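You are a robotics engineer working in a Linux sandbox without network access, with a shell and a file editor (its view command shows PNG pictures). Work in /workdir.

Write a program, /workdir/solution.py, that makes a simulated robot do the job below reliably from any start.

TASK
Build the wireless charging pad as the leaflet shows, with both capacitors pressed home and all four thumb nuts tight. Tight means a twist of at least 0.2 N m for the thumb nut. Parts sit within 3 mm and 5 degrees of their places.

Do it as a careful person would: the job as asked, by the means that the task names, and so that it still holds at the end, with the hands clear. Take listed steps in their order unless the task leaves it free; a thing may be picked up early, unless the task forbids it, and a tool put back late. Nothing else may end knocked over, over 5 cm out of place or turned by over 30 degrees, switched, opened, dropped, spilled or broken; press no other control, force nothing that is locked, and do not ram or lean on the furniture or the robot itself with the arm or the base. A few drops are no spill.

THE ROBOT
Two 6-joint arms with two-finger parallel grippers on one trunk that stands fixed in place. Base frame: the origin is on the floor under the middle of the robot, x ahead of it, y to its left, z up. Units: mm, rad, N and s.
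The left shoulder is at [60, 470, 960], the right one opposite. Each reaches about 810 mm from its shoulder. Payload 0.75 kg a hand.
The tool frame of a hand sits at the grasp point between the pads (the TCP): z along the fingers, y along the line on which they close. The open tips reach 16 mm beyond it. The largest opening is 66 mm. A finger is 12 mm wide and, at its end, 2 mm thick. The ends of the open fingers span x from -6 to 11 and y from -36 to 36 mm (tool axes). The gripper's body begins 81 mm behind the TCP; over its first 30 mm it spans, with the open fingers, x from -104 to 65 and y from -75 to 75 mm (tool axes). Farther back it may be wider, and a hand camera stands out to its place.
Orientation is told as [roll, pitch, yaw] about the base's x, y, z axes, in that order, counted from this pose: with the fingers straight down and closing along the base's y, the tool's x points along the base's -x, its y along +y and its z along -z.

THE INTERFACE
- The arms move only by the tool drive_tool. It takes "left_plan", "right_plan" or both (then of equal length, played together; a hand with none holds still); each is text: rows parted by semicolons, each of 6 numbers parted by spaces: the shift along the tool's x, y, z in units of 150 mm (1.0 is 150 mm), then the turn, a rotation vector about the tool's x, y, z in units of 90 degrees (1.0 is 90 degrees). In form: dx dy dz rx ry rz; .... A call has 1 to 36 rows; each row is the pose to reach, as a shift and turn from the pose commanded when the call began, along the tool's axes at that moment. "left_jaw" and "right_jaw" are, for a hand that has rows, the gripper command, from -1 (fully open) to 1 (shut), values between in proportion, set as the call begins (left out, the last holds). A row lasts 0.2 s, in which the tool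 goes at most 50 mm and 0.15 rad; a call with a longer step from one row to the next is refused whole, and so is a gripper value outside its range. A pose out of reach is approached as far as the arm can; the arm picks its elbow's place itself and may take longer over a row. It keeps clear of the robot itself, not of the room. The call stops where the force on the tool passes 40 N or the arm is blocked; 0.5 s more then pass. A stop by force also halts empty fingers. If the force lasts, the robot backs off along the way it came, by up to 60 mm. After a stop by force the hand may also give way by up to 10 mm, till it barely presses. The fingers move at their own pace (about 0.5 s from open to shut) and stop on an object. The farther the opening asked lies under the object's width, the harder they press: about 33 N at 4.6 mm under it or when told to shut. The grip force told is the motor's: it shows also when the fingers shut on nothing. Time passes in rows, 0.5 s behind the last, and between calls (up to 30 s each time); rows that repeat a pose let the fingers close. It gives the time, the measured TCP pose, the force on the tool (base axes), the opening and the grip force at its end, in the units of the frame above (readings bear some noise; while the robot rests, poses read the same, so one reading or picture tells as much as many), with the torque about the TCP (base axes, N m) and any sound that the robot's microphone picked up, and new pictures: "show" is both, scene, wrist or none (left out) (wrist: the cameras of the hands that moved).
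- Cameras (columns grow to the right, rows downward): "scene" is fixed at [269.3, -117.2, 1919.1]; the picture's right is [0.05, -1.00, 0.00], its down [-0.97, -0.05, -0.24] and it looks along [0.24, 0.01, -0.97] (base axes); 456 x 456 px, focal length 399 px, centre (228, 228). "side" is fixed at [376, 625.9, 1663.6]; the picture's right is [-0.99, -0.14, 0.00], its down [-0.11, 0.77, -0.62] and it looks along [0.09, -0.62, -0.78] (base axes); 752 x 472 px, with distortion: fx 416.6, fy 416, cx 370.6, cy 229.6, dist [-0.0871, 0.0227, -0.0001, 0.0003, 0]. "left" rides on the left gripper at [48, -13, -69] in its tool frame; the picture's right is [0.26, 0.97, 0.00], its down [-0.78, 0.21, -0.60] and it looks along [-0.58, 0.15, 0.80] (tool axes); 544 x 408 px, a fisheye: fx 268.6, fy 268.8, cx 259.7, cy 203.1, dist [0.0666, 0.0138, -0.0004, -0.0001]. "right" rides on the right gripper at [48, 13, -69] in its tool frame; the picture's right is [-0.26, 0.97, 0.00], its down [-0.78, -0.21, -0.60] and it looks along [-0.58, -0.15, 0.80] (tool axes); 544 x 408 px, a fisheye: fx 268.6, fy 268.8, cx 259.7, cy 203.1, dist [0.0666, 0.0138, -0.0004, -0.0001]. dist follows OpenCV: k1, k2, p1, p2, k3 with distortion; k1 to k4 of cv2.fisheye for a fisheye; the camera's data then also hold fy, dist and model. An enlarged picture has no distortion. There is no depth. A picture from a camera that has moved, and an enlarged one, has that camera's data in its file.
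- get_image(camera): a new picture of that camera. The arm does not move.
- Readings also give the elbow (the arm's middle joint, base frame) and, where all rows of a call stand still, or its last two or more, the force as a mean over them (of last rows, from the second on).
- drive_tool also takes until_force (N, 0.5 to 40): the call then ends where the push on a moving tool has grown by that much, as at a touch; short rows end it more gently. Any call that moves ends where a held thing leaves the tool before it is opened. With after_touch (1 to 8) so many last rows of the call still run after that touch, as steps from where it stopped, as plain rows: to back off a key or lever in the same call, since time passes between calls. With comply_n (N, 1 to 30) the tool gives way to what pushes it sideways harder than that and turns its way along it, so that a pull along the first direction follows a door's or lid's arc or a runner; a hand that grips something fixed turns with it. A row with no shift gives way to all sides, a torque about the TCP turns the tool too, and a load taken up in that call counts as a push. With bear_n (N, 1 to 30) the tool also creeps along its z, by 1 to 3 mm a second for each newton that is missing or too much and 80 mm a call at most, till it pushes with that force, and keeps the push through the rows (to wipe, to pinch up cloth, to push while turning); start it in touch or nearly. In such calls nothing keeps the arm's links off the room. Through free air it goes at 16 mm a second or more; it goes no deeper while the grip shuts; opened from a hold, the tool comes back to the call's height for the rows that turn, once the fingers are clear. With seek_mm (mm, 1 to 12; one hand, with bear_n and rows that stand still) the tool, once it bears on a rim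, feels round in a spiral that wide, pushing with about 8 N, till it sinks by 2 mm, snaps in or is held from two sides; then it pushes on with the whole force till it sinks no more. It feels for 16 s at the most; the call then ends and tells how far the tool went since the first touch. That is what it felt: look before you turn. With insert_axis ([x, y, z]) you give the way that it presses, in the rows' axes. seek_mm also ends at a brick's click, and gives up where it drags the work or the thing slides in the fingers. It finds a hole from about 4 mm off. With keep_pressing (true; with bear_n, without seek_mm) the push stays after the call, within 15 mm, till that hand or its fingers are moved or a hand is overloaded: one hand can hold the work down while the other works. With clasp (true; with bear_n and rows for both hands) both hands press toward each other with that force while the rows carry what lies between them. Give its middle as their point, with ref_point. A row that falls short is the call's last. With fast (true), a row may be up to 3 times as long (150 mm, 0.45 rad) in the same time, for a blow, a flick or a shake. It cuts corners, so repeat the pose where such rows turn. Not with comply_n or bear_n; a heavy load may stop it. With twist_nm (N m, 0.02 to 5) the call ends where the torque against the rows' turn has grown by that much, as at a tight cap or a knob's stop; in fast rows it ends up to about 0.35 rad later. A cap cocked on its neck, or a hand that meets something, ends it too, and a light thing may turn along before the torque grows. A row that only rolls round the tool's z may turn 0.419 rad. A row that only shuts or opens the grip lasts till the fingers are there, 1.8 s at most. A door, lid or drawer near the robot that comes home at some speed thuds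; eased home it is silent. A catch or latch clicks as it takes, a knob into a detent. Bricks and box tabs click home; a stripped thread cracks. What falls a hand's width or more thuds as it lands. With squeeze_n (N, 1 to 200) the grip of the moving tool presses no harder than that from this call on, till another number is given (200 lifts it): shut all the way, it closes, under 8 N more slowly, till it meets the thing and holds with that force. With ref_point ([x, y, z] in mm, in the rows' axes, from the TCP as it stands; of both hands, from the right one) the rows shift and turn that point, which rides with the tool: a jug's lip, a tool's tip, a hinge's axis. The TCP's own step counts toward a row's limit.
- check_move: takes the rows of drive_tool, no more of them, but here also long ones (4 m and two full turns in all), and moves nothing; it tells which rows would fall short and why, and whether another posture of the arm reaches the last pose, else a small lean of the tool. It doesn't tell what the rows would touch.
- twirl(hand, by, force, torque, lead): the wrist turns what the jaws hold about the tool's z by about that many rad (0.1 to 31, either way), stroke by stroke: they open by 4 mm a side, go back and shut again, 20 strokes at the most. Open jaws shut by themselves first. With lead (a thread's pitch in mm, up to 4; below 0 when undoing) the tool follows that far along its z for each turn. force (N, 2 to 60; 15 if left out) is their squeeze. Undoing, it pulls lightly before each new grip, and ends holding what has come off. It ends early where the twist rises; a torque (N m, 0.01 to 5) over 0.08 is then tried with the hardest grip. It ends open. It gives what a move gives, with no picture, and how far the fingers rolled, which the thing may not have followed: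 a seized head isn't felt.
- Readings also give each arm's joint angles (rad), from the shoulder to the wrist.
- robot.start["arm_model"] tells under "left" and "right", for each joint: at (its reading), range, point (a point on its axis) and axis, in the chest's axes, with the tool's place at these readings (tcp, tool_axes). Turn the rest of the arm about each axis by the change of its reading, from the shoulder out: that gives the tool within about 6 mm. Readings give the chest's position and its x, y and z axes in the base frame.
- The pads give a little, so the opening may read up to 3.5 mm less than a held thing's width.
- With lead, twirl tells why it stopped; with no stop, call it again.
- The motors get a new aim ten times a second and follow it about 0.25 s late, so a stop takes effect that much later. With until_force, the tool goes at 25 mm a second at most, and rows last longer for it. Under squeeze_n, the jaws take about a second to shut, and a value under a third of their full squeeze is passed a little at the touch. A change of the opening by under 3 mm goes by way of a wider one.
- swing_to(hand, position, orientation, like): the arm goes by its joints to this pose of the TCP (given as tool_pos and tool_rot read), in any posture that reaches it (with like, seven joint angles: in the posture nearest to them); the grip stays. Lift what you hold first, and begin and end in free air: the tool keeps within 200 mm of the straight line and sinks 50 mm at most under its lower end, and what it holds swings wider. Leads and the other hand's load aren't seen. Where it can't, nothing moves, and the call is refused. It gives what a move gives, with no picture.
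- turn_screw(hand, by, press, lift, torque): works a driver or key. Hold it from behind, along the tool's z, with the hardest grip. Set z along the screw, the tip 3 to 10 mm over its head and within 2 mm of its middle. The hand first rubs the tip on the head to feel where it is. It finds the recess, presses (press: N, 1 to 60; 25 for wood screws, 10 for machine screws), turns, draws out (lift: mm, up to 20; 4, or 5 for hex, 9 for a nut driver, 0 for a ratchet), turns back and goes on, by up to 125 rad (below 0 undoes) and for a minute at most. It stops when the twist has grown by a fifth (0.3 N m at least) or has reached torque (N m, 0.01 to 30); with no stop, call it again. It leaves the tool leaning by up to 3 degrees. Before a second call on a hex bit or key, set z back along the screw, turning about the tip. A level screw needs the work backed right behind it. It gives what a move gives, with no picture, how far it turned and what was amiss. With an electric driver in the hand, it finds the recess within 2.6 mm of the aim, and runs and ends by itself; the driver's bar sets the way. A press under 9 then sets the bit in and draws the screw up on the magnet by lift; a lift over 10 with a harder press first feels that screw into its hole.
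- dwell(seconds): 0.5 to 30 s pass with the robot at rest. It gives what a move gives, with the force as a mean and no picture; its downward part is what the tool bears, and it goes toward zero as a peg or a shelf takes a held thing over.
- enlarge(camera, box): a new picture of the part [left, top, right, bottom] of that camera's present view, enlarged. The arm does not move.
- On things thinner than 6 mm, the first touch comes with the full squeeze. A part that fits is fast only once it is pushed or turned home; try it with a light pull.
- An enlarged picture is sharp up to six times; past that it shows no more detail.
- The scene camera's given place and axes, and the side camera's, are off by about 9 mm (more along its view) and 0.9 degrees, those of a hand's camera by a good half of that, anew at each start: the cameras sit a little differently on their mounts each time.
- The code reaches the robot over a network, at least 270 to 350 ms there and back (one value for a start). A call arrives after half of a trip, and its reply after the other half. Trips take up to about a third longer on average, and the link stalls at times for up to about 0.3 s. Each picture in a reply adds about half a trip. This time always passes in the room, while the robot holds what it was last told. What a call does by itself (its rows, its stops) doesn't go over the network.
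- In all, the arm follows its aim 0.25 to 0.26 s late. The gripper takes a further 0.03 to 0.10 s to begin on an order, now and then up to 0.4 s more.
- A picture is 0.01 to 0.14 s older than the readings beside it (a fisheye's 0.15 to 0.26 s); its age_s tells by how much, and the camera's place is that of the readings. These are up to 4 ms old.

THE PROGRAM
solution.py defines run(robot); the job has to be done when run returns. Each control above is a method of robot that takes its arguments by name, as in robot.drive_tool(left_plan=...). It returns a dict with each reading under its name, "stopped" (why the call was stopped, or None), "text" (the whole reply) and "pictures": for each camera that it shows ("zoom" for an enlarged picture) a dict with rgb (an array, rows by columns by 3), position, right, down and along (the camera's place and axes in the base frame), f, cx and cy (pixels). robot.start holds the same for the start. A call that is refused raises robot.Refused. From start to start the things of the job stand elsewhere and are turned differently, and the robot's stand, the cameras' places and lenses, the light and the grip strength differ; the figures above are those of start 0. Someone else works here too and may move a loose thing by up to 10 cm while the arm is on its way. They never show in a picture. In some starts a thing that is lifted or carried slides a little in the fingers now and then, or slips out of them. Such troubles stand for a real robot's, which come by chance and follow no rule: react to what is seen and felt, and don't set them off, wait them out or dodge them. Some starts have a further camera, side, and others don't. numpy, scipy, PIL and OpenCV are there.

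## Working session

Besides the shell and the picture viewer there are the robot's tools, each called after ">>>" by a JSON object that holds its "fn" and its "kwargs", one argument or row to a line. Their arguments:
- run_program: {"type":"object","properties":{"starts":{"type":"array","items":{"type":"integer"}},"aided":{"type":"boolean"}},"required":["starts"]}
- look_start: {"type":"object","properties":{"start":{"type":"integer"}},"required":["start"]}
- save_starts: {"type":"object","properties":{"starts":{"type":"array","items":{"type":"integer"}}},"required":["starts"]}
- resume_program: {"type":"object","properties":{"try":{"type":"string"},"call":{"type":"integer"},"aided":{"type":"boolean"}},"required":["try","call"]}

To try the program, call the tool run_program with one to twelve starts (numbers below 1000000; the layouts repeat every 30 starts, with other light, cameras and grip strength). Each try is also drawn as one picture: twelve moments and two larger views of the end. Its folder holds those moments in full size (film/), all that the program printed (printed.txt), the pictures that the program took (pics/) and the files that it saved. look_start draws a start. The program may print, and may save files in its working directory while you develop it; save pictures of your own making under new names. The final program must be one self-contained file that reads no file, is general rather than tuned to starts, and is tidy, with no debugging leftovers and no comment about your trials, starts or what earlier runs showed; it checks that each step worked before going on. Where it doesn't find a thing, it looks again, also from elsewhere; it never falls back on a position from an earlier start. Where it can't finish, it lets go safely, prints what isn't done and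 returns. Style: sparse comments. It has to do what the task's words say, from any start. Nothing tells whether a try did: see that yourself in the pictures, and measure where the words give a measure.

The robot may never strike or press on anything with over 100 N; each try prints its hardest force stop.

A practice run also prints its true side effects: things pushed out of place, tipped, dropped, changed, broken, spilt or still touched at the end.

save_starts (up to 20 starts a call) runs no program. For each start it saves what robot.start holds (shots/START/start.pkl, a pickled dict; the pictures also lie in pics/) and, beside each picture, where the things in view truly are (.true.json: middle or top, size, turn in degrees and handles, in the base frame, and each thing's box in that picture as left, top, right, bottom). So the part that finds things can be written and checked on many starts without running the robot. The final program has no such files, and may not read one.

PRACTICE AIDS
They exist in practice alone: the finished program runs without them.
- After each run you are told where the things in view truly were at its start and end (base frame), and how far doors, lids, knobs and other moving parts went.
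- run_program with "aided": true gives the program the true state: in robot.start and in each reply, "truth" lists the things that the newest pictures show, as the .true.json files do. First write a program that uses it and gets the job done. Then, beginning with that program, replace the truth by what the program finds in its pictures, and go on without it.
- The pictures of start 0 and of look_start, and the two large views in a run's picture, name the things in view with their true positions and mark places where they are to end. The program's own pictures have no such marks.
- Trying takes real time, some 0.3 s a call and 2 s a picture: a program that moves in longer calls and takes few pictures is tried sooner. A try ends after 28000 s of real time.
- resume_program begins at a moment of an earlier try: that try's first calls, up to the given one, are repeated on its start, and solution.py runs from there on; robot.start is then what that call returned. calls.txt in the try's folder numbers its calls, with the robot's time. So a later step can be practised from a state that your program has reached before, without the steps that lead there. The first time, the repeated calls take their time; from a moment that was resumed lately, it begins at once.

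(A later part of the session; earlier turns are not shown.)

```bash
cd /workdir; cat src/30_parts.py
```

```text
# ---------------------------------------------------------------- the things

PLATE, STUD_TOP = 11., 57.
STUDS = [(-70., 74.), (-70., -74.), (70., 74.), (70., -74.)]
POCKETS = [flat(0, 0, 0, PI / 6 + k * PI / 3) @ flat(47, 0, 0) for k in range(6)]
PLATE_CORNERS = np.array([[-90., -90, 0], [138, -90, 0], [138, 90, 0], [-90, 90, 0]])
FRONT_EDGE, LANE = -220., 130.
WORK_X, OVERHANG = 390., 30.


def base_solids():
    """The origin is on the plate's top under the post; x points to the sockets."""
    solids = [block('plate', (-89.4, 136.6), (-89.1, 89.1), (-1.5, 0)), rod('white', 0, 0, (10, 0), (10, 28), (7, 30))]
    bracket = [block('black', (25.35, 27.95), (-10.45, 10.45), (0, 4.8), ((26, 27.95), (-10.45, 10.45)))]
    bracket += [block('black', (15, 27.95), (7.85 * s, 10.45 * s), (0, 4.8), ((15, 27.95), (8.5 * s, 10.45 * s))) for s in (-1, 1)]
    for pocket in POCKETS:
        solids += placed(pocket, bracket) + placed(pocket @ flat(0, 0, 0, PI), bracket)
    for x, y in STUDS:
        solids.append(rod('steel', x, y, (3, 0), (3, 55), (2, STUD_TOP), sides=10))
    for s in (-1, 1):
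        solids += [rod('white', 96, 16 * s, (6.1, 0), (6.1, 12), sides=14),
                   rod('gold', 96, 16 * s, (2.9, 12), (2.9, 21.8), (1.9, 22.8), sides=10),
                   block('black', (111.7, 128.3), (60 * s - 21.3, 60 * s + 21.3), (0, 6.9))]
    return solids


def tray_solids(y0, y1):
    """The trays, the bench and the backdrop have their origin on the bench, midway between the trays."""
    return ([block('tray', (-169, 139), (y0 + 1, y1 - 1), (0, 5))]
            + [block('tray', x, (y0, y1), (0, 11)) for x in ((-170, -167), (137, 140))]
            + [block('tray', (-170, 140), y, (0, 11)) for y in ((y0, y0 + 3), (y1 - 3, y1))])


def backdrop_solids():
    """The leaflet, the trays of leads and the cloth, which are only to be kept clear of."""
    return [block('unknown', (168, 420), (-212, 212), (0, 270), ((305, 420), (-212, 212))),
            block('unknown', (262, 420), (-470, 470), (0, 20)), rod('unknown', 255, 665, (170, 0), (130, 50))]


def fingers(width):
    wedge = block('finger', (-16, 16.6), (4, 19.8), (-25, 16), ((-1.2, 8.7), (0, 1.7)))
    knuckle = block('unknown', (-22, 22), (4.5, 38), (-36, -23), ((-16.5, 17.2), (3, 21)))
    root = block('unknown', (-30, 22), (4.5, 38), (-70, -36))
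    return Shape([s for side in (-1, 1) for s in placed(pose((0, side * width / 2, 0), np.diag([1, side, 1])), [wedge, knuckle, root])], 1.)


def coil_solids():
    solids = [rod('copper', 0, 0, (69.4, 3.6), (69.4, 4.8), (68.4, 5.8), sides=40), rod('beige', 0, 0, (74, 0), (74, 3.6), sides=40),
              disc('beige', 0, 0, 28.5, 5.8, 28), rod('beige', 0, 0, (17.8, 3.6), (17.8, 24), sides=24),
              disc('hole', 0, 0, 10.6, 24, 20), block('beige', (70, 106), (-27.8, 27.8), (0, 3.2))]
    return solids + [disc('eyelet', 96, y, 7, 3.7) for y in (-16, 16)]


BASE = Shape(base_solids())
TRAYS = [Shape(tray_solids(LANE, 400) + [block('pink', (x - 12, x + 12), (332, 382), (5, 13)) for x in (25, 95)], 3.),
         Shape(tray_solids(-400, -LANE) + [block('pink', (-26.5, 108.5), (y - 4.5, y + 4.5), (5, 19)) for y in (-220, -310)]
               + [rod('black', x, -178 - 58 * k, (2.4, 5), (2.4, 15), sides=8) for x in (-85, -137) for k in range(4)], 3.)]
TABLE = Shape([block('mat', (FRONT_EDGE, 420), (-800, 800), (-1, 0))], .5)
FLOOR = Shape([block('floor', (-2000, 0), (-2000, 2000), (-101, -100))], 50.)
BACKDROP = Shape(backdrop_solids(), 50.)
PINCH = np.array([3.7, 0., 16.])
HALF_TURNS = [pose(R=R) for R in (np.eye(3), rot_z(PI), rot_x(PI), rot_y(PI))]
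SPINS = [flat(0, 0, 0, a) for a in np.arange(24) * PI / 12]


def pinches(closing, width, depths, leans, centres=((0, 0, 0),)):
    """Grasps as (tool in the part's frame, width, cost). The jaws close along y of the given axes; the tips
    pass the centre by the depth. Later depths and centres are the less favoured."""
    return [(pose(centre, closing @ rot_y(lean) @ DOWN) @ pose(UP * depth - PINCH), width, .5 * i + .7 * (j > 0))
            for lean in leans for i, depth in enumerate(depths) for j, centre in enumerate(centres)]


class Kind:
    """A kind of part. Its first solid is the one to look for, by its hue and by whether it is light or dark.
    turns leave it as it is; rests are the directions in it that can point up; entry is the height over
    a seat at which it first meets the base, and stop that to which it slides freely."""

    def __init__(self, name, solids, hue, shade, turns, rests, grasps, seats, entry, stop, weight):
        self.name, self.shape, self.hue, self.shade = name, Shape(solids, 1.), hue, shade
        self.turns, self.rests, self.seats = np.array(turns), np.array(rests, float), seats
        self.grasps, self.widths, self.costs = (np.array(v) for v in zip(*grasps))
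        self.entry, self.stop, self.weight = entry, stop, weight
        self.round = len(turns) >= len(SPINS)

    def lying(self, up):
        """Its pose on the level z = 0 with that direction up."""
        R = rot_exp(unit(np.cross(up, UP)) * np.arccos(up[2])) if up[2] > -.99 else rot_x(PI)
        return pose(-UP * (self.shape.corners @ up).min(), R)

    def nearest(self, T, like):
        """Of the poses in which it is the same as in T, the one nearest to another."""
        T = max(T @ self.turns, key=lambda P: np.sum(P[:3, :3] * like[:3, :3]))
        return T @ flat(0, 0, 0, yaw_of(inv(T) @ like)) if self.round else T


ALL_ROUND, UPRIGHT = np.arange(-180, 180, 7.5) * DEG, steps_to(48, 6) * DEG
ALONG_X, ALONG_Y = rot_z(PI / 2), np.eye(3)
BAR = Kind(
    'ferrite bar', [block('ferrite', (-24.9, 24.9), (-7.4, 7.4), (-5.9, 5.9))], 'grey', -1, HALF_TURNS, [UP, (0, 1, 0)],
    pinches(ALONG_Y, 15, (4, 2, -.5), UPRIGHT, [(0, 0, 0), (6, 0, 0), (-6, 0, 0)])
    + pinches(rot_x(PI / 2), 12, (4, 2), UPRIGHT) + pinches(ALONG_X, 50, (3.5, 1.5), steps_to(90, 7.5) * DEG),
    [raised(T, 6) for T in POCKETS], 4.8, 0., .45)
COIL = Kind(
    'coil', coil_solids(), 'copper', 0, [np.eye(4)], [UP],
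    [g for spin in SPINS for g in pinches(spin[:3, :3], 35.5, (6, 3), steps_to(40, 8) * DEG, [(0, 0, 15)])],
    [flat(0, 0, 12)], 18., 0., 2.5)
CAPACITOR = Kind(
    'capacitor', [block('red', (-20.8, 20.8), (-9.75, 9.75), (-14.8, 14.8))]
    + [block('steel', (x - 1, x + 1), (-2.5, 2.5), (-21, -14.8)) for x in (-15, 15)], 'red', 0, HALF_TURNS[:2],
    [UP, (0, 1, 0), (1, 0, 0), -UP],
    pinches(ALONG_X, 42, (7, 3, -3), ALL_ROUND) + pinches(ALONG_Y, 20, (7, 3, -3), ALL_ROUND),
    [flat(120, y, 22, PI / 2) for y in (-60, 60)], 6., 2., .3)
SPACER = Kind(
    'spacer', [rod('white', 0, 0, (7.95, -20), (7.95, 20))] + [disc('eyelet', 0, 0, 3.6, z) for z in (-20, 20)], 'grey', 1,
    [spin @ flip for spin in SPINS for flip in HALF_TURNS[::2]], [UP, (1, 0, 0)],
    pinches(ALONG_Y, 16, (5, 2.5, -4), steps_to(90, 6) * DEG),
    [flat(x, y, 20) for x, y in STUDS], STUD_TOP, 0., .1)
COVER = Kind(
    'cover', [block('black', (-6.8, 6.8), (-24.4, 24.4), (4, 21.5)), block('tint', (-84, 84), (-88, 88), (0, 4))], 'grey', -1,
    HALF_TURNS[:2], [UP],
    pinches(ALONG_X, 16, (6, 3), UPRIGHT, [(0, 0, 13)]) + pinches(ALONG_Y, 50, (6, 3), UPRIGHT, [(0, 0, 13)]),
    [flat(0, 0, 40)], 17., 0., 1.4)
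NUT = Kind(
    'thumb nut', [rod('gold', 0, 0, (12.3, -3), (12.3, 7), sides=24), rod('gold', 0, 0, (7, -7), (7, -3), sides=16)]
    + [disc('black', 0, 0, 3.3, z) for z in (-7, 7)], 'gold', 0, SPINS, [UP, -UP],
    pinches(ALONG_Y, 24.7, (5, 3, 0), ALL_ROUND, [(0, 0, 2)]),
    [flat(x, y, 51) for x, y in STUDS], 13., 7., .3)
CAPACITOR_BODY = Shape(CAPACITOR.shape.solids[:1])
LEAFLET_ORDER = [BAR, COIL, CAPACITOR, SPACER, COVER, NUT]
POST_GRASPS = np.array([T for spin in SPINS for T, _, _ in pinches(spin[:3, :3], 20, (6,), UPRIGHT, [(0, 0, 16)])])


class Part:
    """One part: where it is, and once it is in place, its seat on the base."""

    def __init__(self, kind, T, lies_flat=True):
        self.kind, self.pose, self.flat = kind, T, lies_flat
        self.seat, self.misses = None, []
```

```bash
cd /workdir; cat src/35_relief.py src/40_find.py src/45_detect.py
```

```text
# ---------------------------------------------------------------- heights

def round_kernel(radius):
    return np.uint8(np.hypot(*np.meshgrid(*[steps_to(radius, 1)] * 2)) <= radius + .3)


class Relief:
    """The height of everything on the bench, on a grid of 1 mm."""

    def __init__(self, centre):
        self.origin = np.round(centre[:2]) - (300, 720)
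        self.height = np.full((700, 1440), BENCH - 100, np.float32)
        self.grown = {}

    def plus(self, shapes):
        relief = copy.copy(self)
        relief.height, relief.grown = self.height.copy(), {}
        for shape, T in shapes:
            for (_, rings), (normals, offsets) in zip(shape.solids, shape.planes):
                cells = self.cells(apply(T, rings).reshape(-1, 3))
                (i0, j0), (i1, j1) = np.min(cells, 1), np.max(cells, 1) + 1
                x, y = np.arange(i0, i1)[:, None] + self.origin[0] - T[0, 3], np.arange(j0, j1) + self.origin[1] - T[1, 3]
                top, bottom = np.inf, -np.inf
                for (a, b, c), offset in zip(normals @ T[:3, :3].T, offsets):
                    z = (offset + .3 * np.hypot(a, b) - a * x - b * y) / (c if abs(c) > 1e-4 else 1e-4) + T[2, 3]
                    top, bottom = (np.minimum(top, z), bottom) if c > -1e-4 else (top, np.maximum(bottom, z))
                window = relief.height[i0:i1, j0:j1]
                window[:] = np.where(top > np.maximum(bottom, window), top, window)
        return relief

    def cells(self, points):
        return tuple(np.clip((points[..., k] - self.origin[k] + .5).astype(np.int32), 0, self.height.shape[k] - 1) for k in (0, 1))

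    def under(self, points, margin=0):
        """The greatest height within the margin of each point."""
        if margin not in self.grown:
            self.grown[margin] = cv2.dilate(self.height, round_kernel(margin)) if margin else self.height
        return self.grown[margin][self.cells(points)]

    def floor(self, points):
        """The height with all that is thin left out."""
        if 'floor' not in self.grown:
            self.grown['floor'] = np.maximum(cv2.morphologyEx(self.height, cv2.MORPH_OPEN, np.ones((27, 27))), BENCH)
        return self.grown['floor'][self.cells(points)]

    def room(self, points):
        """How far the surface stays level round each point."""
        if 'room' not in self.grown:
            level = (cv2.morphologyEx(self.height, cv2.MORPH_GRADIENT, np.ones((3, 3))) < .3) & (self.height > BENCH - 1)
            self.grown['room'] = cv2.distanceTransform(np.uint8(level), cv2.DIST_L2, 5)
        return self.grown['room'][self.cells(points)]

    def clearance(self, poses, cloud, margin):
        """For each pose of a cloud of points: how far it could sink."""
        out = np.zeros(len(poses))
        for k in range(0, len(poses), 400):
            some = np.float32(poses[k:k + 400])
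            points = np.float32(cloud) @ some[:, :3, :3].transpose(0, 2, 1) + some[:, None, :3, 3]
            out[k:k + 400] = (points[..., 2] - self.under(points, margin)).min(1)
        return out


# ---------------------------------------------------------------- finding the base, and learning each arm's errors from it

def level_grid(centre, half, z, step):
    half = np.broadcast_to(half, 2)
    x, y = np.meshgrid(centre[0] + steps_to(half[0], step), centre[1] + steps_to(half[1], step))
    return np.dstack([x, y, np.full(x.shape, z)])


def find_base(view, centre, spread, yaws):
    """Looks for the pattern of black brackets round the given place."""
    step, half = 2., 70
    points = level_grid(centre, spread + half * step, BENCH + PLATE + 3, step)
    colours, seen = view.colours(points)
    grey = colours.mean(2) + 10
    dark = (np.clip((.85 - grey / cv2.morphologyEx(grey, cv2.MORPH_CLOSE, np.ones((11, 11)))) / .3, 0, 1) * seen).astype(np.float32)
    dark = (cv2.GaussianBlur(dark, (0, 0), 1.2) - cv2.GaussianBlur(dark, (0, 0), 5)) * seen
    found = []
    for scale, yaw in itertools.product((.92, .96, 1, 1.04, 1.08), yaws):
        pattern = np.zeros((2 * half + 1,) * 2, np.uint8)
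        for look, rings in BASE.solids:
            if look == 'black':
                corners = (rings[0] @ rot_z(yaw).T)[:, :2] * scale / step + half
                cv2.fillConvexPoly(pattern, np.round(corners * 8).astype(np.int32), 255, cv2.LINE_AA, 3)
        _, score, _, (i, j) = cv2.minMaxLoc(cv2.matchTemplate(dark, np.float32(pattern / pattern.sum()), cv2.TM_CCORR))
        hub = view.eye + (points[j + half, i + half] - view.eye) / scale
        found.append((score, pose(hub - UP * 3, rot_z(yaw))))
    found.sort(key=lambda v: -v[0])
    guesses = []
    for _, T in found[:60]:
        if len(guesses) < 2 or all(abs(wrap(yaw_of(T) - yaw_of(other))) > .4 for other in guesses):
            guesses.append(T)
    fits = [Fit([view], BASE, T, belief(40, 40, 40, .3, .3, .3), 10.) for T in guesses[:7]]
    best = max(fits, key=lambda fit: fit.support)
    return best if best.support > .6 and best.count > 250 else None


def find_fingers(arm, pictures):
    """Where the open fingers truly are, in the tool's frame as the camera's told place has it."""
    shape, views = fingers(66.), [View(picture, arm.told_mount) for picture in pictures]
    guesses = [pose(d) for d in grid(steps_to(16, 1.6), steps_to(12, 1.5), steps_to(16, 4))]
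    scores = sum(Outline(view, shape, np.eye(4), 100).scores(guesses, 3.) for view in views[:2])
    return Fit(views, shape, np.eye(4), belief(6, 6, 6, .006, .006, .006), 7., guesses[scores.argmax()])


def calibrate(arms, sightings, places):
    """Fits joint offsets, shoulders and camera mounts to sightings of shapes that stand level. Returns their places."""
    n = 15 * len(arms)
    spreads = np.r_[np.tile(np.r_[[.05] * 6, 3, 3, 2, np.ones(6)], len(arms)), 3, .006, .006, np.tile([50, 50, .2], len(places))]
    doubts = {arm: np.linalg.cholesky(np.linalg.inv(arm.fingers.weight) + np.diag([.2, .2, .2, .002, .002, .002]) ** 2) for arm in arms}

    def settings(x):
        trunk = nudged(pose((450, 0, BENCH)), np.r_[0, 0, x[n:n + 3], 0]) @ pose((-450, 0, -BENCH))
        values = {arm: (v[:6], shifted(trunk, v[6:9]), inv(nudged(arm.fingers.pose, doubts[arm] @ v[9:])) @ arm.told_mount)
                  for arm, v in zip(arms, x[:n].reshape(-1, 15))}
        return values, {shape: flat(*T[:2, 3] + v[:2], T[2, 3], yaw_of(T) + v[2])
                        for (shape, T), v in zip(places.items(), x[n + 3:].reshape(-1, 3))}

    seen = []
    for arm, view, shape, fit in sightings:
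        doubt = np.linalg.inv(fit.weight) + np.diag([.25, .25, .25, .001, .001, .001]) ** 2 * (1 if shape is BASE else 4)
        seen.append((arm, view.joints, view.camera, shape, fit.pose, np.linalg.inv(np.linalg.cholesky(doubt))))

    def residuals(x):
        values, where = settings(x)
        out = []
        for arm, q, camera, shape, T, weight in seen:
            offset, root, mount = values[arm]
            miss = weight @ difference(camera @ inv(root @ fk(arm.side, q + offset) @ mount) @ where[shape], T)
            out.append(miss / (1 + miss @ miss / 60) ** .25)
        return np.r_[np.concatenate(out), x / spreads]

    values, where = settings(least_squares(residuals, np.zeros(len(spreads)), x_scale=spreads, method='lm', ftol=1e-4).x)
    for arm in arms:
        arm.offset, arm.root, arm.mount = values[arm]
    return where


def white_balance(views, base):
    """The gains that make the grey plate grey."""
    found = []
    for view in views:
        colours, seen = view.colours(apply(base, level_grid((20, 0), (100, 80), 0, 4)))
        found.append(colours[seen & (colours.min(2) > 60) & (colours.max(2) < 235)])
    cast = np.median(np.log(np.vstack(found) / np.vstack(found).mean(1, keepdims=True)), 0)
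    return views[0].gain * np.exp(-cast)


# ---------------------------------------------------------------- finding the trays and the parts

HUES = {'mat': (-.165, -.085), 'tray': (-.105, .075), 'grey': (0, -.02), 'red': (.9, -.06), 'gold': (.25, -.92),
        'copper': (.45, -.32), 'pink': (.22, .03), 'beige': (.07, -.28)}


def share_of(hue, tones):
    """How surely each tone is of that hue and of no other."""
    odds = {}
    for name, (a, b) in HUES.items():
        spread = .045 + .18 * np.hypot(a, b)
        odds[name] = (1 + ((tones[..., 1] - a) ** 2 + (tones[..., 2] - b) ** 2) / (8 * spread ** 2)) ** -6
    return odds[hue] / sum(odds.values())


def worth(view, points):
    """A view counts for more the nearer it is and the steeper it looks down."""
    sight = view.eye - points
    return np.maximum(sight[..., 2], 0) ** 3 / (sight ** 2).sum(-1) ** 2.5 * 1e5


def evidence(views, points, hue, shade=0):
    """How far the views agree on the hue at a grid of points; with a shade, also on its being lighter or darker than round about."""
    total, weights = np.zeros(points.shape[:2]), np.zeros(points.shape[:2])
    for view in views:
        rows, columns = np.nonzero(view.inside(view.project(points[::6, ::6])) & (worth(view, points[::6, ::6]) > .04))
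        if len(rows):
            window = np.s_[max(6 * rows.min() - 6, 0):6 * rows.max() + 7, max(6 * columns.min() - 6, 0):6 * columns.max() + 7]
            colours, seen = view.colours(points[window])
            tones = tone(colours)
            share, weight = share_of(hue, tones), seen * worth(view, points[window])
            if shade:
                about = cv2.medianBlur(np.uint8(tones[..., 0] * 40), 31) / 40
                share *= np.clip(.5 + shade * (tones[..., 0] - about) / .3, 0, 1)
            total[window] += share * weight
            weights[window] += weight
    return np.float32(total / (weights + .02))


def match(image, outlines, step, ring=6.):
    """For each place of some outlines: the mean of the image inside them, less most of that just outside."""
    half = int((np.abs(np.vstack(outlines)).max() + ring) / step) + 2
    inside = np.zeros((2 * half + 1,) * 2, np.uint8)
    for outline in outlines:
        cv2.fillConvexPoly(inside, cv2.convexHull(np.int32(np.round((outline / step + half) * 8))), 1, cv2.LINE_8, 3)
    outside = cv2.dilate(inside, round_kernel(int(ring / step))) - inside
    return cv2.filter2D(image, -1, np.float32(inside / inside.sum() - .7 * outside / outside.sum()), borderType=cv2.BORDER_CONSTANT)


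def find_fixtures(views, near):
    """The places of the two trays and of the bench."""
    points = level_grid(near, (330, 600), BENCH + 6, 4.)
    blue, found = evidence(views, points, 'tray'), []
    outlines = [tray.solids[0][1][0, :, :2] for tray in TRAYS]
    for yaw in steps_to(15, 1) * DEG:
        _, score, _, (i, j) = cv2.minMaxLoc(match(blue, [outline @ rot_z(yaw)[:2, :2].T for outline in outlines], 4., 16.))
        found.append((score, flat(*points[j, i, :2], BENCH, yaw)))
    middle, places = max(found, key=lambda v: v[0])[1], {}
    bare, views = views, [view.among([(TABLE, middle)]) for view in views]
    for tray, outline in zip(TRAYS, outlines):
        centre, found = outline.mean(0), []
        for yaw in yaw_of(middle) + steps_to(12, 1.5) * DEG:
            scores = match(blue, [(outline - centre) @ rot_z(yaw)[:2, :2].T], 4., 16.)
            scores[np.linalg.norm(points - apply(middle, np.r_[centre, 0]), axis=2) > 110] = 0
            _, score, _, (i, j) = cv2.minMaxLoc(scores)
            found.append((score, flat(*points[j, i, :2], BENCH, yaw) @ flat(*-centre, 0)))
        guess = max(found, key=lambda v: v[0])[1]
        fits = [Fit(views, tray, guess, belief(30, 30, .3, .001, .001, .08), reach) for reach in (7., 14.)]
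        fit = max(fits, key=lambda fit: fit.support)
        if fit.support < .3:
            raise Trouble('a tray was not found')
        places[tray] = fit.pose
    middle = mean_pose(list(places.values()))
    views = [view.among(list(places.items()) + [(FLOOR, middle), (BACKDROP, middle)]) for view in bare]
    edge = Fit(views, TABLE, middle, belief(15, .1, .1, .0001, .0001, .02), 10.)
    return {TABLE: edge.pose if edge.support > .15 else middle, FLOOR: middle, **places}


def best_views(views, point, count=3):
    seeing = [view for view in views if view.inside(view.project(point), 15)]
    return sorted(seeing, key=lambda view: -worth(view, point))[:count]


def tidy(kind, T):
    """A round part's turn about its own axis can't be seen: it is taken as the one that has its y level."""
    if not kind.round:
        return T
    if abs(T[2, 2]) > .99:
        return T @ flat(0, 0, 0, -yaw_of(T) * np.sign(T[2, 2]))
    y = unit(np.cross(T[:3, 2], UP))
    return pose(T[:3, 3], np.c_[np.cross(y, T[:3, 2]), y, T[:3, 2]])


def levelled(kind, T, relief):
    """The pose in which the part lies flat on what is under it, if there is such a one close by."""
    ups = np.vstack([kind.rests @ turn[:3, :3] for turn in kind.turns])
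    up = ups[(ups @ T[2, :3]).argmax()]
    axis = T[:3, :3] @ up
    if axis[2] < np.cos(12 * DEG):
        return None
    T = pose(T[:3, 3], rot_exp(unit(np.cross(axis, UP)) * np.arccos(min(axis[2], 1))) @ T[:3, :3])
    corners = apply(T, kind.shape.corners)
    feet = corners[corners[:, 2] < corners[:, 2].min() + .5]
    ground = relief.under(feet.mean(0) + np.linspace(0, .9, 12)[:, None, None] * (feet - feet.mean(0)))
    drops = np.array([np.median(ground), ground.max()]) - feet[:, 2].min()
    drop = drops[np.abs(drops).argmin()]
    return raised(T, drop) if abs(drop) < 4.5 else None


def right_way_up(views, T):
    """Above 0 where the capacitor's print and legs are seen where T has them, below 0 where at the other end."""
    total = 0.
    for view, (side, turn) in itertools.product(views, ((1, np.eye(4)), (-1, HALF_TURNS[2]))):
        P, sight = T @ turn, view.eye - T[:3, 3]
        facing, nearness = P[:3, 2] @ unit(sight), 300 / norm(sight)
        if facing > .15:
            colours, seen = view.colours(apply(P, level_grid((0, 0), (11, 2.5), 14.8, .8)))
            red = tone(view.sample(view.project(apply(P, level_grid((0, 0), (17, 7), 14.8, 1.)))))[..., 1]
            pale = 1 - tone(colours)[..., 1] / max(np.percentile(red, 85), .5)
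            total += side * facing * nearness * (np.clip(pale - .2, -.2, .2) * seen).mean()
        for x in (-15, 15) if abs(facing) < .6 else ():
            points = apply(P, grid(x + np.array([-4., 0, 4]), [0], (-17.5, -18.5, -19.5)).reshape(3, 3, 3))
            colours, seen = view.among([(CAPACITOR_BODY, P)]).colours(points, 3.)
            left, middle, right = tone(colours).mean(1) * (1, 2, 2)
            total += side * seen.all() * nearness * .2 * min(norm(middle - left), norm(middle - right), norm(middle - (left + right) / 2), .4)
    return total


def sunk(kind, T, relief):
    """How deep the part would lie in what is under it."""
    points = apply(T, kind.shape.points[::3])
    return np.max(np.min([relief.under(points + d) for d in grid((-2, 2), (-2, 2), [0])], 0) - points[:, 2])


def fit_loose(views, kind, guesses, relief, reach=6.):
    """The best of the fits from some guesses, laid flat where that suits the views as well."""
    fits = sorted((Fit(views, kind.shape, T, belief(6, 6, 4, .25, .25, .3), reach, doubtful=True) for T in guesses),
                  key=lambda fit: -fit.support)
    best = None
    for fit in [fit for fit in fits[:3] if fit.support >= fits[0].support - .2]:
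        fit.flat, level = False, levelled(kind, tidy(kind, fit.pose), relief)
        if level is not None:
            other = Fit(views, kind.shape, level, belief(5, 5, .3, .004, .004, .3), 3., doubtful=True)
            other.flat, other.support = True, other.support + .1
            fit = other if other.support > fit.support else fit
        if fit.count < 30 or sunk(kind, fit.pose, relief) > 4:
            fit.support = 0.
        fit.merit = fit.support + .1 * (abs(fit.pose[2, 2]) > .95)
        best = fit if best is None or fit.merit > best.merit else best
    best.pose = tidy(kind, best.pose)
    return best


def fit_part(views, kind, guesses, relief, reach=6.):
    """As fit_loose, and with a capacitor the right way round."""
    fit = fit_loose(views, kind, guesses, relief, reach)
    if kind is CAPACITOR and fit.merit > .3:
        both = [fit, fit_loose(views, kind, [fit.pose @ HALF_TURNS[2]], relief, 3.)]
        fit = max(both, key=lambda fit: fit.support + 2 * right_way_up(views, fit.pose))
    return fit


def tumbled(views, centre):
    """Poses, at any slant, in which a capacitor's body touches the planes that graze its red patch in each view."""
    normals, offsets = [], []
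    for view in views:
        count, patches = cv2.connectedComponents(np.uint8(share_of('red', tone(view.rgb * view.gain)) > .6))
        hits = cv2.remap(np.float32(patches), np.float32(view.project(level_grid(centre, 10, centre[2], 2))), None, cv2.INTER_NEAREST)
        if hits.any():
            pixels = np.argwhere(patches == np.bincount(np.int32(hits[hits > 0])).argmax())[:, ::-1]
            rays, sight = view.rays(pixels), unit(centre - view.eye)
            for angle in np.arange(16) * PI / 8:
                out = rot_exp(sight * angle) @ unit(np.cross(sight, view.camera[:3, 0]))
                slopes = (rays @ out) / (rays @ sight)
                if view.inside(pixels[slopes.argmax()]):
                    normals.append(unit(out - slopes.max() * sight))
                    offsets.append(normals[-1] @ view.eye)
    if len(normals) < 12:
        return []
    normals, turns = np.array(normals), Rotation.random(6000, random_state=0).as_matrix()
    gaps = np.array(offsets) - normals @ centre - np.abs(normals @ turns) @ CAPACITOR_BODY.corners.max(0)
    shifts = gaps @ normals @ np.linalg.inv(normals.T @ normals + .01 * np.eye(3))
    misfit, found = np.minimum(np.abs(gaps - shifts @ normals.T), 4).sum(1), []
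    for k in np.argsort(misfit)[:30]:
        if len(found) < 3 and all(np.abs(np.diag(turns[k].T @ T[:3, :3])).min() < .92 for T in found):
            found.append(pose(centre + shifts[k], turns[k]))
    return found


def find_parts(views, kind, count, centre, half, relief, keep_out):
    """Up to so many fits of parts of a kind in an area, the best first."""
    step = 4. if kind is COIL else 2.
    points = level_grid(centre, half, 0., step)
    floor, allowed = relief.floor(points), (relief.under(points, 4) > BENCH - 1) & (keep_out.under(points, 5) < BENCH)
    body, trials, images = kind.shape.solids[0][1].reshape(-1, 3), [], {}
    for up in kind.rests:
        height = 21 if kind is COVER else 39 if kind is SPACER and up[2] else 9
        if height not in images:
            images[height] = evidence(views, points + (floor + height)[..., None] * UP, kind.hue, kind.shade) * allowed
        yaws = [0.] if kind is COIL or (kind.round and up[2]) else np.arange(0, 180, 10) * DEG
        poses = [flat(0, 0, 0, yaw) @ kind.lying(up) for yaw in yaws]
        scores = np.array([match(images[height], [apply(T, body)[:, :2]], step) for T in poses])
        trials.append((poses, scores.max(0), scores.argmax(0)))
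    points[..., 2] = floor
    score, fits = np.max([trial[1] for trial in trials], 0), []
    for _ in range(2 * count + 10):
        peak = np.unravel_index(score.argmax(), score.shape)
        if score[peak] < .2 or sum(fit.merit > .8 + score[peak] for fit in fits) >= count:
            break
        distance = np.linalg.norm(points[..., :2] - points[peak][:2], axis=2)
        near = [view.among((kind.shape, fit.pose) for fit in fits) for view in best_views(views, points[peak] + 15 * UP)]
        guesses = []
        for poses, scores, which in trials:
            at = np.unravel_index(np.where(distance < 12, scores, -1).argmax(), score.shape)
            guesses += alternatives(near, kind, shifted(poses[which[at]], points[at]), relief)
        if kind is CAPACITOR:
            guesses += tumbled(near, points[peak] + 16 * UP)
        fit = fit_part(near, kind, guesses, relief)
        fit.merit += score[peak]
        score[distance < 12] = 0
        if fit.support > .45 and all(norm(fit.pose[:3, 3] - other.pose[:3, 3]) > 11 for other in fits):
            fit.views = near
            fits.append(fit)
            corners = apply(fit.pose, body)[:, :2] - points[0, 0, :2]
            covered = cv2.fillConvexPoly(np.zeros(score.shape, np.uint8), cv2.convexHull(np.int32(corners / step + .5)), 1)
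            score[cv2.dilate(covered, round_kernel(2)) > 0] = 0
    return sorted(fits, key=lambda fit: -fit.merit)[:count]


def alternatives(views, kind, T, relief):
    """Guesses at a part's pose, given where its outline lies."""
    if kind is COIL:
        turned = [T @ flat(0, 0, 0, yaw) for yaw in np.arange(0, 360, 3) * DEG]
        tab = np.array([apply(other, grid((80, 88, 102), (-24, -5, 0, 5, 24), [3])) for other in turned])
        beige = sum(share_of('beige', tone(view.sample(view.project(tab)))).mean(1) for view in views)
        return [turned[ndimage.uniform_filter1d(beige, 3, mode='wrap').argmax()]] if views else [T]
    if kind is COVER:
        return [T, raised(T, relief.under(apply(T, level_grid((0, 0), 80, 0, 4))).max() - T[2, 3])]
    return [T]
```

```bash
cd /workdir; cat src/50_plan.py src/55_bench.py src/60_job.py
```

```text
# ---------------------------------------------------------------- planning grasps

NEVER = 1000.
REGRASP = 3.5
# The jaws' gap on each side of a part, the margin kept round them, and what it costs to work so tightly.
TIGHTNESS = [(9., 4, 0.), (5., 2, .4), (2.5, 1, 1.3)]


def span(low, high, spacing):
    return np.linspace(low, high, int(np.ceil((high - low) / spacing)) + 1)


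def skin(x, y, z, spacing):
    """Points on the surface of a box."""
    points = grid(span(*x, spacing), span(*y, spacing), span(*z, spacing))
    return points[(np.isin(points[:, 0], x) | np.isin(points[:, 1], y) | (np.isin(points[:, 2], z) & (z[0] < z[1])))]


def finger_points(levels, spacing):
    """Points round one finger at some levels along it; y counts from its pad."""
    z = (-75, -55, -45, -25, 16)
    bounds = [np.interp(levels, z, v) for v in ((-22, -28, -28, -16, -1.5), (28, 36, 36, 17, 9), (4, 4, 4, 2, 0), (30, 31, 31, 20, 2))]
    return np.vstack([skin((x0, x1), (y0, y1), (h, h), spacing) for h, x0, x1, y0, y1 in zip(levels, *bounds)])


TIP = finger_points([16, 13.5, 11, 8, 4, 0, -4, -8], 3.5)
KNUCKLE = finger_points(span(-75, -13, 7), 7.)
PALM = np.vstack([skin((-37, 32), (-77, 77), (-110, -73), 12.), skin((26, 65), (-26, 26), (-95, -67), 12.),
                  skin((-116, -66), (-28, 28), (-135, -88), 12.)])


def both_sides(points, opening):
    return np.vstack([(points + (0, opening / 2, 0)) * (1, side, 1) for side in (-1, 1)])


def hand_points(opening):
    return np.vstack([both_sides(np.vstack([TIP, KNUCKLE]), opening), PALM])


def strain(arm, tools):
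    """How awkward it is for the arm to work in each pose."""
    q = arm.joints_for(tools)
    lean, cant = np.arccos(np.clip(-tools[..., 2, 2], -1, 1)), np.abs(tools[..., 2, 1])
    cost = 3 * np.maximum(1.9 - 2 * q[..., 2], 0) ** 2 + (lean / .7) ** 2 + (cant / .2) ** 2 + .05 * q[..., 5] ** 2 + .3 * q[..., 3] ** 2
    can = ((q[..., 2] > .45) & (q[..., 2] < 2.6) & (np.abs(q[..., 3]) < 1.6) & (q[..., 4] > .35) & (q[..., 4] < 2.05)
           & (np.abs(q[..., 5]) < 2.8) & (lean < .9) & (cant < .5))
    return np.where(can, cost, NEVER)


def crowding(relief, tools, widths):
    """For the hand in each pose, round a thing of that width: the cost of the room it has, and the gap its jaws may have."""
    cost, gaps = np.full(len(tools), NEVER), np.zeros(len(tools))
    clear = relief.clearance(tools, PALM, 8) > 4
    for width in np.unique(widths):
        for gap_, margin, price in TIGHTNESS:
            some, opening = np.flatnonzero(clear & (widths == width) & (cost == NEVER)), min(width + 2 * gap_, 66)
            sweep = np.vstack([both_sides(TIP[TIP[:, 1] < 1], w) for w in span(width, opening, 8)[:-1]] + [both_sides(TIP, opening)])
            some = some[relief.clearance(tools[some], sweep, margin) > .6]
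            some = some[relief.clearance(tools[some], both_sides(KNUCKLE, opening), 4) > 2]
            cost[some], gaps[some] = price, gap_
    return cost, gaps


class Ways:
    """For each of some places of a part, each arm and each grasp: the best way to hold it there, and its cost."""

    def __init__(self, arms, relief, kind, places, grasps=None, widths=None):
        grasps, widths = (kind.grasps, kind.widths) if grasps is None else (grasps, widths)
        self.arms, self.grasps, self.widths = arms, grasps, widths
        self.places = np.array(places).reshape(-1, 1, 4, 4) @ kind.turns
        shape = (len(places), len(arms), len(grasps))
        self.cost, self.turn, self.gap = np.full(shape, NEVER), np.zeros(shape, int), np.zeros(shape)
        where = np.argwhere(np.einsum('ptk,gk->ptg', self.places[:, :, 2, :3], grasps[:, :3, 2]) < -.6)
        tools = self.places[where[:, 0], where[:, 1]] @ grasps[where[:, 2]]
        strains = np.array([strain(arm, tools) for arm in arms]).reshape(len(arms), -1)
        some = strains.min(0) < NEVER
        where, strains = where[some], strains[:, some]
        room, gaps = crowding(relief, tools[some], widths[where[:, 2]])
        for k, total in enumerate(np.minimum(strains + room, NEVER)):
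            order = np.argsort(-total)
            at = where[order, 0], k, where[order, 2]
            self.cost[at], self.turn[at], self.gap[at] = total[order], where[order, 1], gaps[order]

    def hold(self, place, arm, grasp):
        at = place, arm, grasp
        T = self.places[place, self.turn[at]]
        return Hold(self.arms[arm], T, T @ self.grasps[grasp], self.widths[grasp], self.gap[at])

    def best(self, arm, grasp):
        return self.hold(self.cost[:, arm, grasp].argmin(), arm, grasp)


class Hold:
    """A part's pose with the tool's pose on it."""

    def __init__(self, arm, part, tool, width, gap_):
        self.arm, self.part, self.tool, self.width = arm, part, tool, width
        self.opening = min(width + 2 * gap_, 66.)


def parking_places(relief, fixed, kind, costs, count):
    """Level, free places to set a part down on, with what each costs. Each function in costs picks so many spots."""
    points = level_grid(relief.origin + (300, 720), (240, 520), 0., 6.).reshape(-1, 3)
    points[:, 2] = relief.under(points)
    room = relief.room(points)
    some = (room > 13) & (np.abs(fixed.under(points) - points[:, 2]) < .1) & (fixed.under(points - (22, 0, 0)) > BENCH - 1)
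    points, tight = points[some], np.clip(1.5 - room[some] / 26, 0, 1)
    places, prices = [], []
    for cost in costs:
        price = cost(points) + tight
        for _ in range(count):
            spot = points[price.argmin()]
            if price.min() >= NEVER:
                break
            price[np.linalg.norm(points - spot, axis=1) < 30] = NEVER
            for up in kind.rests[:3] if kind in (BAR, CAPACITOR) else kind.rests[:1]:
                yaws = [0] if kind.round else np.arange(0, 180 if kind is BAR or (up[2] and kind is not COIL) else 360, 15) * DEG
                places += [flat(*spot, yaw) @ kind.lying(up) for yaw in yaws]
                prices += [1. * (kind is CAPACITOR and up[1] == 0)] * len(yaws)
    places, body = np.array(places).reshape(-1, 4, 4), kind.shape.points[::3]
    points = body @ places[:, :3, :3].transpose(0, 2, 1) + places[:, None, :3, 3]
    foot = points[..., 2].min(1, initial=NEVER)[:, None]
    free = ((relief.under(points, 6) < foot + .5) & (relief.under(points) > foot - .5)).all(1)
    return places[free], np.array(prices)[free]


def stretch(arm, points, easy=520.):
    return (np.maximum(np.linalg.norm(points[:, :2] - SHOULDER[arm.side][:2], axis=1) - easy, 0) / 110) ** 2


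def plan_routes(kind, picks, seats, stops, prices):
    """The cost of bringing each part to each seat, by way of up to three stops, and the first carry of each route."""
    grasp_cost = np.tile(kind.costs, len(seats.arms))
    goal = seats.cost.reshape(len(seats.cost), -1).T
    onward, first_stop = goal, np.full(goal.shape, -1)
    if stops is not None and len(prices):
        there = stops.cost.reshape(len(prices), -1)
        for _ in range(3):
            from_stop = (there[:, :, None] + (grasp_cost[:, None] + onward)).min(1) + REGRASP + prices[:, None]
            via = there[:, :, None] + from_stop[:, None]
            onward, first_stop = np.minimum(goal, via.min(0)), np.where(via.min(0) < goal, via.argmin(0), -1)
    totals = np.array([(pick.cost.min(0).ravel() + grasp_cost)[:, None] + onward for pick in picks])

    def carry(part, seat):
        way = totals[part, :, seat].argmin()
        stop, by = first_stop[way, seat], np.unravel_index(way, seats.cost.shape[1:])
        return picks[part].best(*by), (seats.hold(seat, *by) if stop < 0 else stops.hold(stop, *by)), stop < 0

    return np.minimum(totals.min(1), NEVER), carry


# ---------------------------------------------------------------- what is where

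class Bench:
    def __init__(self):
        self.base, self.fixtures, self.parts = None, {}, []

    def move_base(self, T):
        self.base = T
        for part in self.parts:
            if part.seat is not None:
                part.pose = T @ part.seat

    def loose(self, kind=None):
        return [part for part in self.parts if part.seat is None and kind in (None, part.kind)]

    def free_seats(self, kind):
        taken = [part.seat for part in self.parts if part.kind is kind and part.seat is not None]
        return [seat for seat in kind.seats if all(gap(seat, other) > 1 for other in taken)]

    def shapes(self, *without):
        """All that is known, as (shape, pose), but for the given parts or shapes."""
        known = [(shape, T) for shape, T in [*self.fixtures.items(), (BASE, self.base)] if shape not in without and T is not None]
        return known + [(part.kind.shape, part.pose) for part in self.parts if part not in without]

    def relief(self, *without):
        return Relief(self.fixtures[TABLE][:3, 3]).plus(self.shapes(*without))

    def surfaces(self):
        """The relief of what parts may be set down on."""
        return self.relief(BACKDROP, *[part for part in self.parts if part.seat is None or part.kind is not COVER])

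    def lane_to(self, goal):
        """The shapes that the base's plate sweeps on its way to the goal."""
        plate = Shape([block('plate', (-90, 138), (-90, 90), (0, 1))], 100.)
        return [(plate, nudged(self.base, t * difference(goal, self.base))) for t in np.linspace(0, 1, 12)]

    def work_place(self):
        """Where both arms best reach the base: at the front of the lane between the trays."""
        table = self.fixtures[TABLE]
        yaw = np.round(wrap(yaw_of(self.base) - yaw_of(table)) / (PI / 2)) * PI / 2
        corners = apply(flat(0, 0, 0, yaw), PLATE_CORNERS)
        rims = [apply(inv(table) @ self.fixtures[tray], tray.corners)[:, 1] for tray in TRAYS]
        low, high = rims[1].max() - corners[:, 1].min() + 9, rims[0].min() - corners[:, 1].max() - 9
        origin = apply(inv(table), (WORK_X, 0, BENCH))
        x = max(origin[0], FRONT_EDGE - corners[:, 0].min() - OVERHANG)
        return table @ flat(x, min(max(origin[1], low), high), PLATE, yaw)

    def next_carry(self, arms, kind):
        """The next part to take, how to hold it where it is and where it goes, and the seat if it goes to one."""
        parts, seats, relief = self.loose(kind), self.free_seats(kind), self.relief()
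        picks = [self.ways_to_take(arms, part) for part in parts]
        goals = Ways(arms, relief, kind, [self.base @ seat for seat in seats])
        costs, carry = plan_routes(kind, picks, goals, None, None)
        if costs[linear_sum_assignment(costs)].max() > 2 * REGRASP:
            spots = [lambda p: sum(stretch(arm, p) for arm in arms)]
            if kind in (BAR, CAPACITOR):
                spots += [lambda p, arm=arm: stretch(arm, p, 380.) + np.abs(p[:, 1] - self.base[1, 3]) / 300 for arm in arms]
            places, prices = parking_places(relief, self.surfaces(), kind, spots, 4)
            costs, carry = plan_routes(kind, picks, goals, Ways(arms, relief, kind, places), prices)
        part, seat = min(zip(*linear_sum_assignment(costs)), key=lambda pair: costs[pair])
        log('routes', kind.name, costs[linear_sum_assignment(costs)])
        if costs[part, seat] >= NEVER:
            return parts[part], None, None, None
        take, leave, seated = carry(part, seat)
        return parts[part], take, leave, seats[seat] if seated else None

    def ways_to_take(self, arms, part):
        """The jaws may also close on a light part askew, and turn it as they do."""
        skews = np.array([0, -8, 8, -16, 16] if part.kind in (BAR, CAPACITOR) else [0])
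        ways = Ways(arms, self.relief(part), part.kind, [nudged(part.pose, np.r_[0, 0, 0, 0, 0, a * DEG]) for a in skews])
        ways.cost += np.where((ways.gap < 4) & (skews[:, None, None] != 0), NEVER, np.abs(skews[:, None, None]) * .22)
        for tool in part.misses:
            tools = ways.places[0, ways.turn] @ part.kind.grasps
            ways.cost += 1.5 * (np.abs(tools[..., :3, :3] - tool[:3, :3]).max((-1, -2)) < .2)
        return ways

    def carry_aside(self, arms, part, keep_free=()):
        """How to take a part and set it down on a free spot nearby."""
        pick, relief = self.ways_to_take(arms, part), self.relief().plus(keep_free)
        spots = [lambda p, arm=arm: stretch(arm, p) + np.linalg.norm(p - part.pose[:3, 3], axis=1) / 250 for arm in arms]
        places, prices = parking_places(relief, self.surfaces(), part.kind, spots, 3)
        stops = Ways(arms, relief, part.kind, places)
        upset = 1 - np.abs(places[:, 2, 2])
        total = pick.cost.min(0) + part.kind.costs + stops.cost + (prices + 3 * upset)[:, None, None]
        if total.min(initial=NEVER) >= NEVER:
            return None, None
        stop, *by = np.unravel_index(total.argmin(), total.shape)
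        return pick.best(*by), stops.hold(stop, *by)

    def in_the_way(self, lane, margin):
        relief = Relief(self.fixtures[TABLE][:3, 3]).plus(lane)
        return [part for part in self.loose() if relief.under(apply(part.pose, part.kind.shape.points), margin).max() > BENCH]


# ---------------------------------------------------------------- moving about and looking

HEADROOM, TALLEST = 18., 50.
SURVEY = [(-190, 30), (-160, 230), (-30, 230), (120, 250), (140, 440), (-10, 440), (-160, 440)]
ROUND_THE_BASE = [(0, .45, 0, 260), (-.9, 0, 0, 220), (-.5, .3, -.25, 230), (0, 0, 0, 190), (.7, .3, .25, 230), (1.3, 0, 0, 260)]


def outward(arm):
    return np.sign(SHOULDER[arm.side][1])


def bearing(arm, point):
    x, y = point[:2] - SHOULDER[arm.side][:2]
    return np.arctan2(y, x)


def looking_at(arm, point, distance, turn=0., lean=0., cant=0., high=.33):
    """A pose from which the hand's camera sees the point, so high over the picture's middle."""
    heading = bearing(arm, point)
    for extra in np.arange(0, .7, .05):
        T = pose(R=rot_exp(rot_z(heading) @ (0, -extra, 0))) @ tool_at((0, 0, 0), heading + turn, lean, cant)
        T = shifted(T, point - apply(T @ arm.mount, unit(np.array([0, -high, 1])) * distance))
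        if arm.joints_for(T)[2] > .6:
            break
    return within_reach(arm.side, T)


def view_from(arm):
    view = View(arm.picture, arm.tool @ arm.mount, [(fingers(arm.width), arm.tool)], arm.gain)
    view.arm, view.joints = arm, arm.q
    return view


def corrected(view):
    """The view as the arm's latest calibration has it."""
    arm, view = view.arm, copy.copy(view)
    tool = arm.root @ fk(arm.side, view.joints + arm.offset)
    view.camera, view.others, view.gain = tool @ arm.mount, [(view.others[0][0], tool)], np.float32(arm.gain)
    return view


def level_base(T):
    return flat(*T[:2, 3], BENCH + PLATE, yaw_of(T))


def roughly(view, shape, T, steps):
    """Of the pose nudged by each of some steps, the one that suits the view best."""
    outline, poses = Outline(view, shape, T, 120, True), [nudged(T, step) for step in steps]
    return poses[outline.scores(poses, 3.).argmax()] if len(outline) > 8 else T


def level_steps(shift, step, turn):
    return np.insert(grid(steps_to(shift, step), steps_to(shift, step), steps_to(turn, 4) * DEG), [2, 2, 2], 0, 1)


class Scout:
    """Takes the hands over the bench, and finds out what is on it."""

    def __init__(self, robot):
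        self.robot, self.bench = robot, Bench()
        self.arms = [Arm(robot, side) for side in SHOULDER]

    def fly(self, arm, goal, grip=None, **options):
        """Goes up, over everything and down."""
        side, cloud = arm.side, hand_points(66.)
        if grip:
            cloud = np.vstack([cloud, apply(grip.held, grip.part.kind.shape.points[::3])])
        poses = np.array([arm.tool] + way(side, arm.tool, goal, 34.))
        room = (cloud @ poses[:, 2, :3].T + poses[:, 2, 3]).min(0) - BENCH - TALLEST
        if self.bench.fixtures:
            room = np.minimum(room, self.bench.relief(grip and grip.part).clearance(poses, cloud, 12))
        rows = np.arange(len(poses))
        heights = (poses[:, 2, 3] + np.maximum(HEADROOM - room, 0) - 12 * np.abs(rows[:, None] - rows)).max(1)
        over = [within_reach(side, raised(T, z - T[2, 3])) for T, z in zip(poses, heights)]
        arm.follow(way(side, arm.tool, over[0], 30.) + over[1:] + way(side, over[-1], goal, 20.), **options)

    def park(self, arm):
        if not arm.parked:
            self.fly(arm, tool_at((300, 450 * outward(arm), 1000)))
            arm.parked = True

    def visit(self, arm, goal, grip=None, **options):
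        """Goes to the goal and takes a picture."""
        for other in self.arms:
            if other is not arm:
                self.park(other)
        self.fly(arm, goal, grip, look=True, **options)
        return view_from(arm)

    def look_from(self, arm, T):
        if self.bench.fixtures:
            T = within_reach(arm.side, raised(T, max(25 - self.bench.relief().clearance([T], hand_points(66.), 15)[0], 0)))
        return self.visit(arm, T, jaw=66.)

    def survey(self, arm, centre, scatter=0.):
        views = []
        for x, y in SURVEY + np.random.normal(0, scatter, (len(SURVEY), 2)):
            point = np.array([centre[0] + x, centre[1] + y * outward(arm), BENCH + PLATE])
            views.append(self.look_from(arm, looking_at(arm, point, 310, -bearing(arm, point) - .25 * outward(arm), high=.5)))
        return views

    def sight_base(self, arm):
        """Finds the fingers and the bare base from high up."""
        for x, y in [(490, 0), (520, 60), (520, -60), (440, 0)]:
            self.look_from(arm, looking_at(arm, np.array([x, y, BENCH]), 370, .5 * outward(arm)))
            arm.fingers = find_fingers(arm, [arm.picture, self.robot.start['pictures'][arm.side]])
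            arm.mount = inv(arm.fingers.pose) @ arm.told_mount
            view = view_from(arm)
            fit = find_base(view, (x, y), 200, np.arange(0, 360, 4) * DEG)
            log('first sight', arm.side, 'fingers', arm.fingers.support, fit and fit.support)
            if fit:
                return view, fit
        raise Trouble('the base was not found')

    def get_bearings(self):
        """Learns the arms' errors from the base and the trays, and finds all the parts."""
        bench, sightings, views, base = self.bench, [], [], None
        for count, arm in enumerate(self.arms, 1):
            view, fit = self.sight_base(arm)
            sightings.append((arm, view, BASE, fit))
            base = calibrate(self.arms[:count], sightings, {BASE: level_base(fit.pose) if base is None else base})[BASE]
            for turn, lean, cant, distance in ROUND_THE_BASE:
                view = self.look_from(arm, looking_at(arm, apply(base, (10, 0, 0)), distance, turn * outward(arm), lean, cant * outward(arm)))
                fit = find_base(view, base[:2, 3], 40, yaw_of(base) + steps_to(6, 3) * DEG)
                log('sight', fit and fit.support, fit and difference(fit.pose, base) * K)
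                if fit:
                    sightings.append((arm, view, BASE, fit))
                    base = calibrate(self.arms[:count], sightings, {BASE: base})[BASE]
            own = [corrected(view).among([(BASE, base)]) for seer, view, _, _ in sightings if seer is arm]
            if len(own) < 6:
                raise Trouble('the base did not stay where it was')
            arm.gain = white_balance(own, base)
            views += self.survey(arm, apply(base, (24, 0, 0)))
        views = [corrected(view).among([(BASE, base)]) for view in views]
        fixtures = find_fixtures(views, base[:2, 3])
        for view in views:
            tray = min(TRAYS, key=lambda tray: norm(apply(fixtures[tray], tray.balls[0, :3]) - view.eye))
            fit = Fit([view.among([(TABLE, fixtures[TABLE])])], tray, fixtures[tray], belief(20, 20, 20, .1, .1, .1), 6.)
            if fit.support > .4 and fit.count > 120:
                sightings.append((view.arm, view, tray, fit))
        fixtures.update(calibrate(self.arms, sightings, {BASE: base, **{tray: fixtures[tray] for tray in TRAYS}}))
        bench.base, bench.fixtures = fixtures.pop(BASE), {**fixtures, BACKDROP: fixtures[TABLE]}
        views = [corrected(view) for view in views]
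        for kind in (COIL, COVER, CAPACITOR, NUT, SPACER, BAR):
            self.detect(views, kind, fixtures[TABLE][:2, 3], (260, 600))

    def detect(self, views, kind, centre, half):
        """Adds the missing parts of a kind that the views show in an area."""
        bench = self.bench
        missing = len(kind.seats) - sum(part.kind is kind for part in bench.parts)
        keep_out = Relief(bench.fixtures[TABLE][:3, 3]).plus([(BACKDROP, bench.fixtures[BACKDROP])])
        views = [view.among(bench.shapes()) for view in views]
        fits = find_parts(views, kind, missing, centre, half, bench.relief(BACKDROP, *bench.loose()), keep_out) if missing else []
        log('found', kind.name, *['%.2f/%.2f %s' % (fit.support, fit.merit, where(fit.pose)) for fit in fits])
        [snap('found', fit) for fit in fits]  # dev
        bench.parts += [Part(kind, fit.pose, fit.flat) for fit in fits]
        return bool(fits)

    def search(self, kind):
        table = self.bench.fixtures[TABLE][:2, 3]
        self.detect([view for arm in self.arms for view in self.survey(arm, table, 25.)], kind, table, (260, 600))

    def look_round(self, point):
        arm = min(self.arms, key=lambda arm: norm(point - SHOULDER[arm.side]))
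        return [self.look_from(arm, looking_at(arm, point, 260, turn, high=.4)) for turn in (-.8, 0, .8)]

    def find_again(self, part):
        """Looks round the place at which a part was last known."""
        self.bench.parts.remove(part)
        point = np.r_[part.pose[:2, 3], BENCH + PLATE]
        self.detect(self.look_round(point), part.kind, point, 140)

    def refit(self, part, views):
        """Brings a loose part's pose up to date from close by. False if it isn't there."""
        kind, bench = part.kind, self.bench
        views = [view.among(bench.shapes(part)) for view in views]
        guesses = [part.pose, roughly(views[0], kind.shape, part.pose, level_steps(9, 1.5, 0 if kind.round and part.pose[2, 2] > .9 else 12))]
        fit = fit_part(views, kind, guesses, bench.relief(part, BACKDROP))
        log('refit', kind.name, '%.2f' % fit.support, fit.count, fit.flat, difference(kind.nearest(fit.pose, part.pose), part.pose) * K)
        snap('refit', fit)
        if fit.support > .5:
            part.pose, part.flat = fit.pose, fit.flat
        return fit.support > .5

    def fit_base(self, view, *without):
        """The base as the view shows it, or None."""
        bench = self.bench
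        view, prior = view.among(bench.shapes(BASE, COVER_OF(bench), *without)), belief(2, 2, 1, .005, .005, .02)
        fit = Fit([view], BASE, bench.base, prior, 6.)
        if fit.support < .6:
            start = roughly(view, BASE, bench.base, level_steps(15, 1.5, 8))
            fit = max(fit, Fit([view], BASE, start, prior, 6.), key=lambda fit: fit.support)
        log('base %.2f' % fit.support, fit.count, difference(fit.pose, bench.base) * K)
        snap('base', fit)
        if fit.support < .4:
            raise Trouble('the base is not where it was')
        bench.move_base(level_base(fit.pose))
        return fit.pose


def COVER_OF(bench):
    return next((part for part in bench.parts if part.kind is COVER), None)
```

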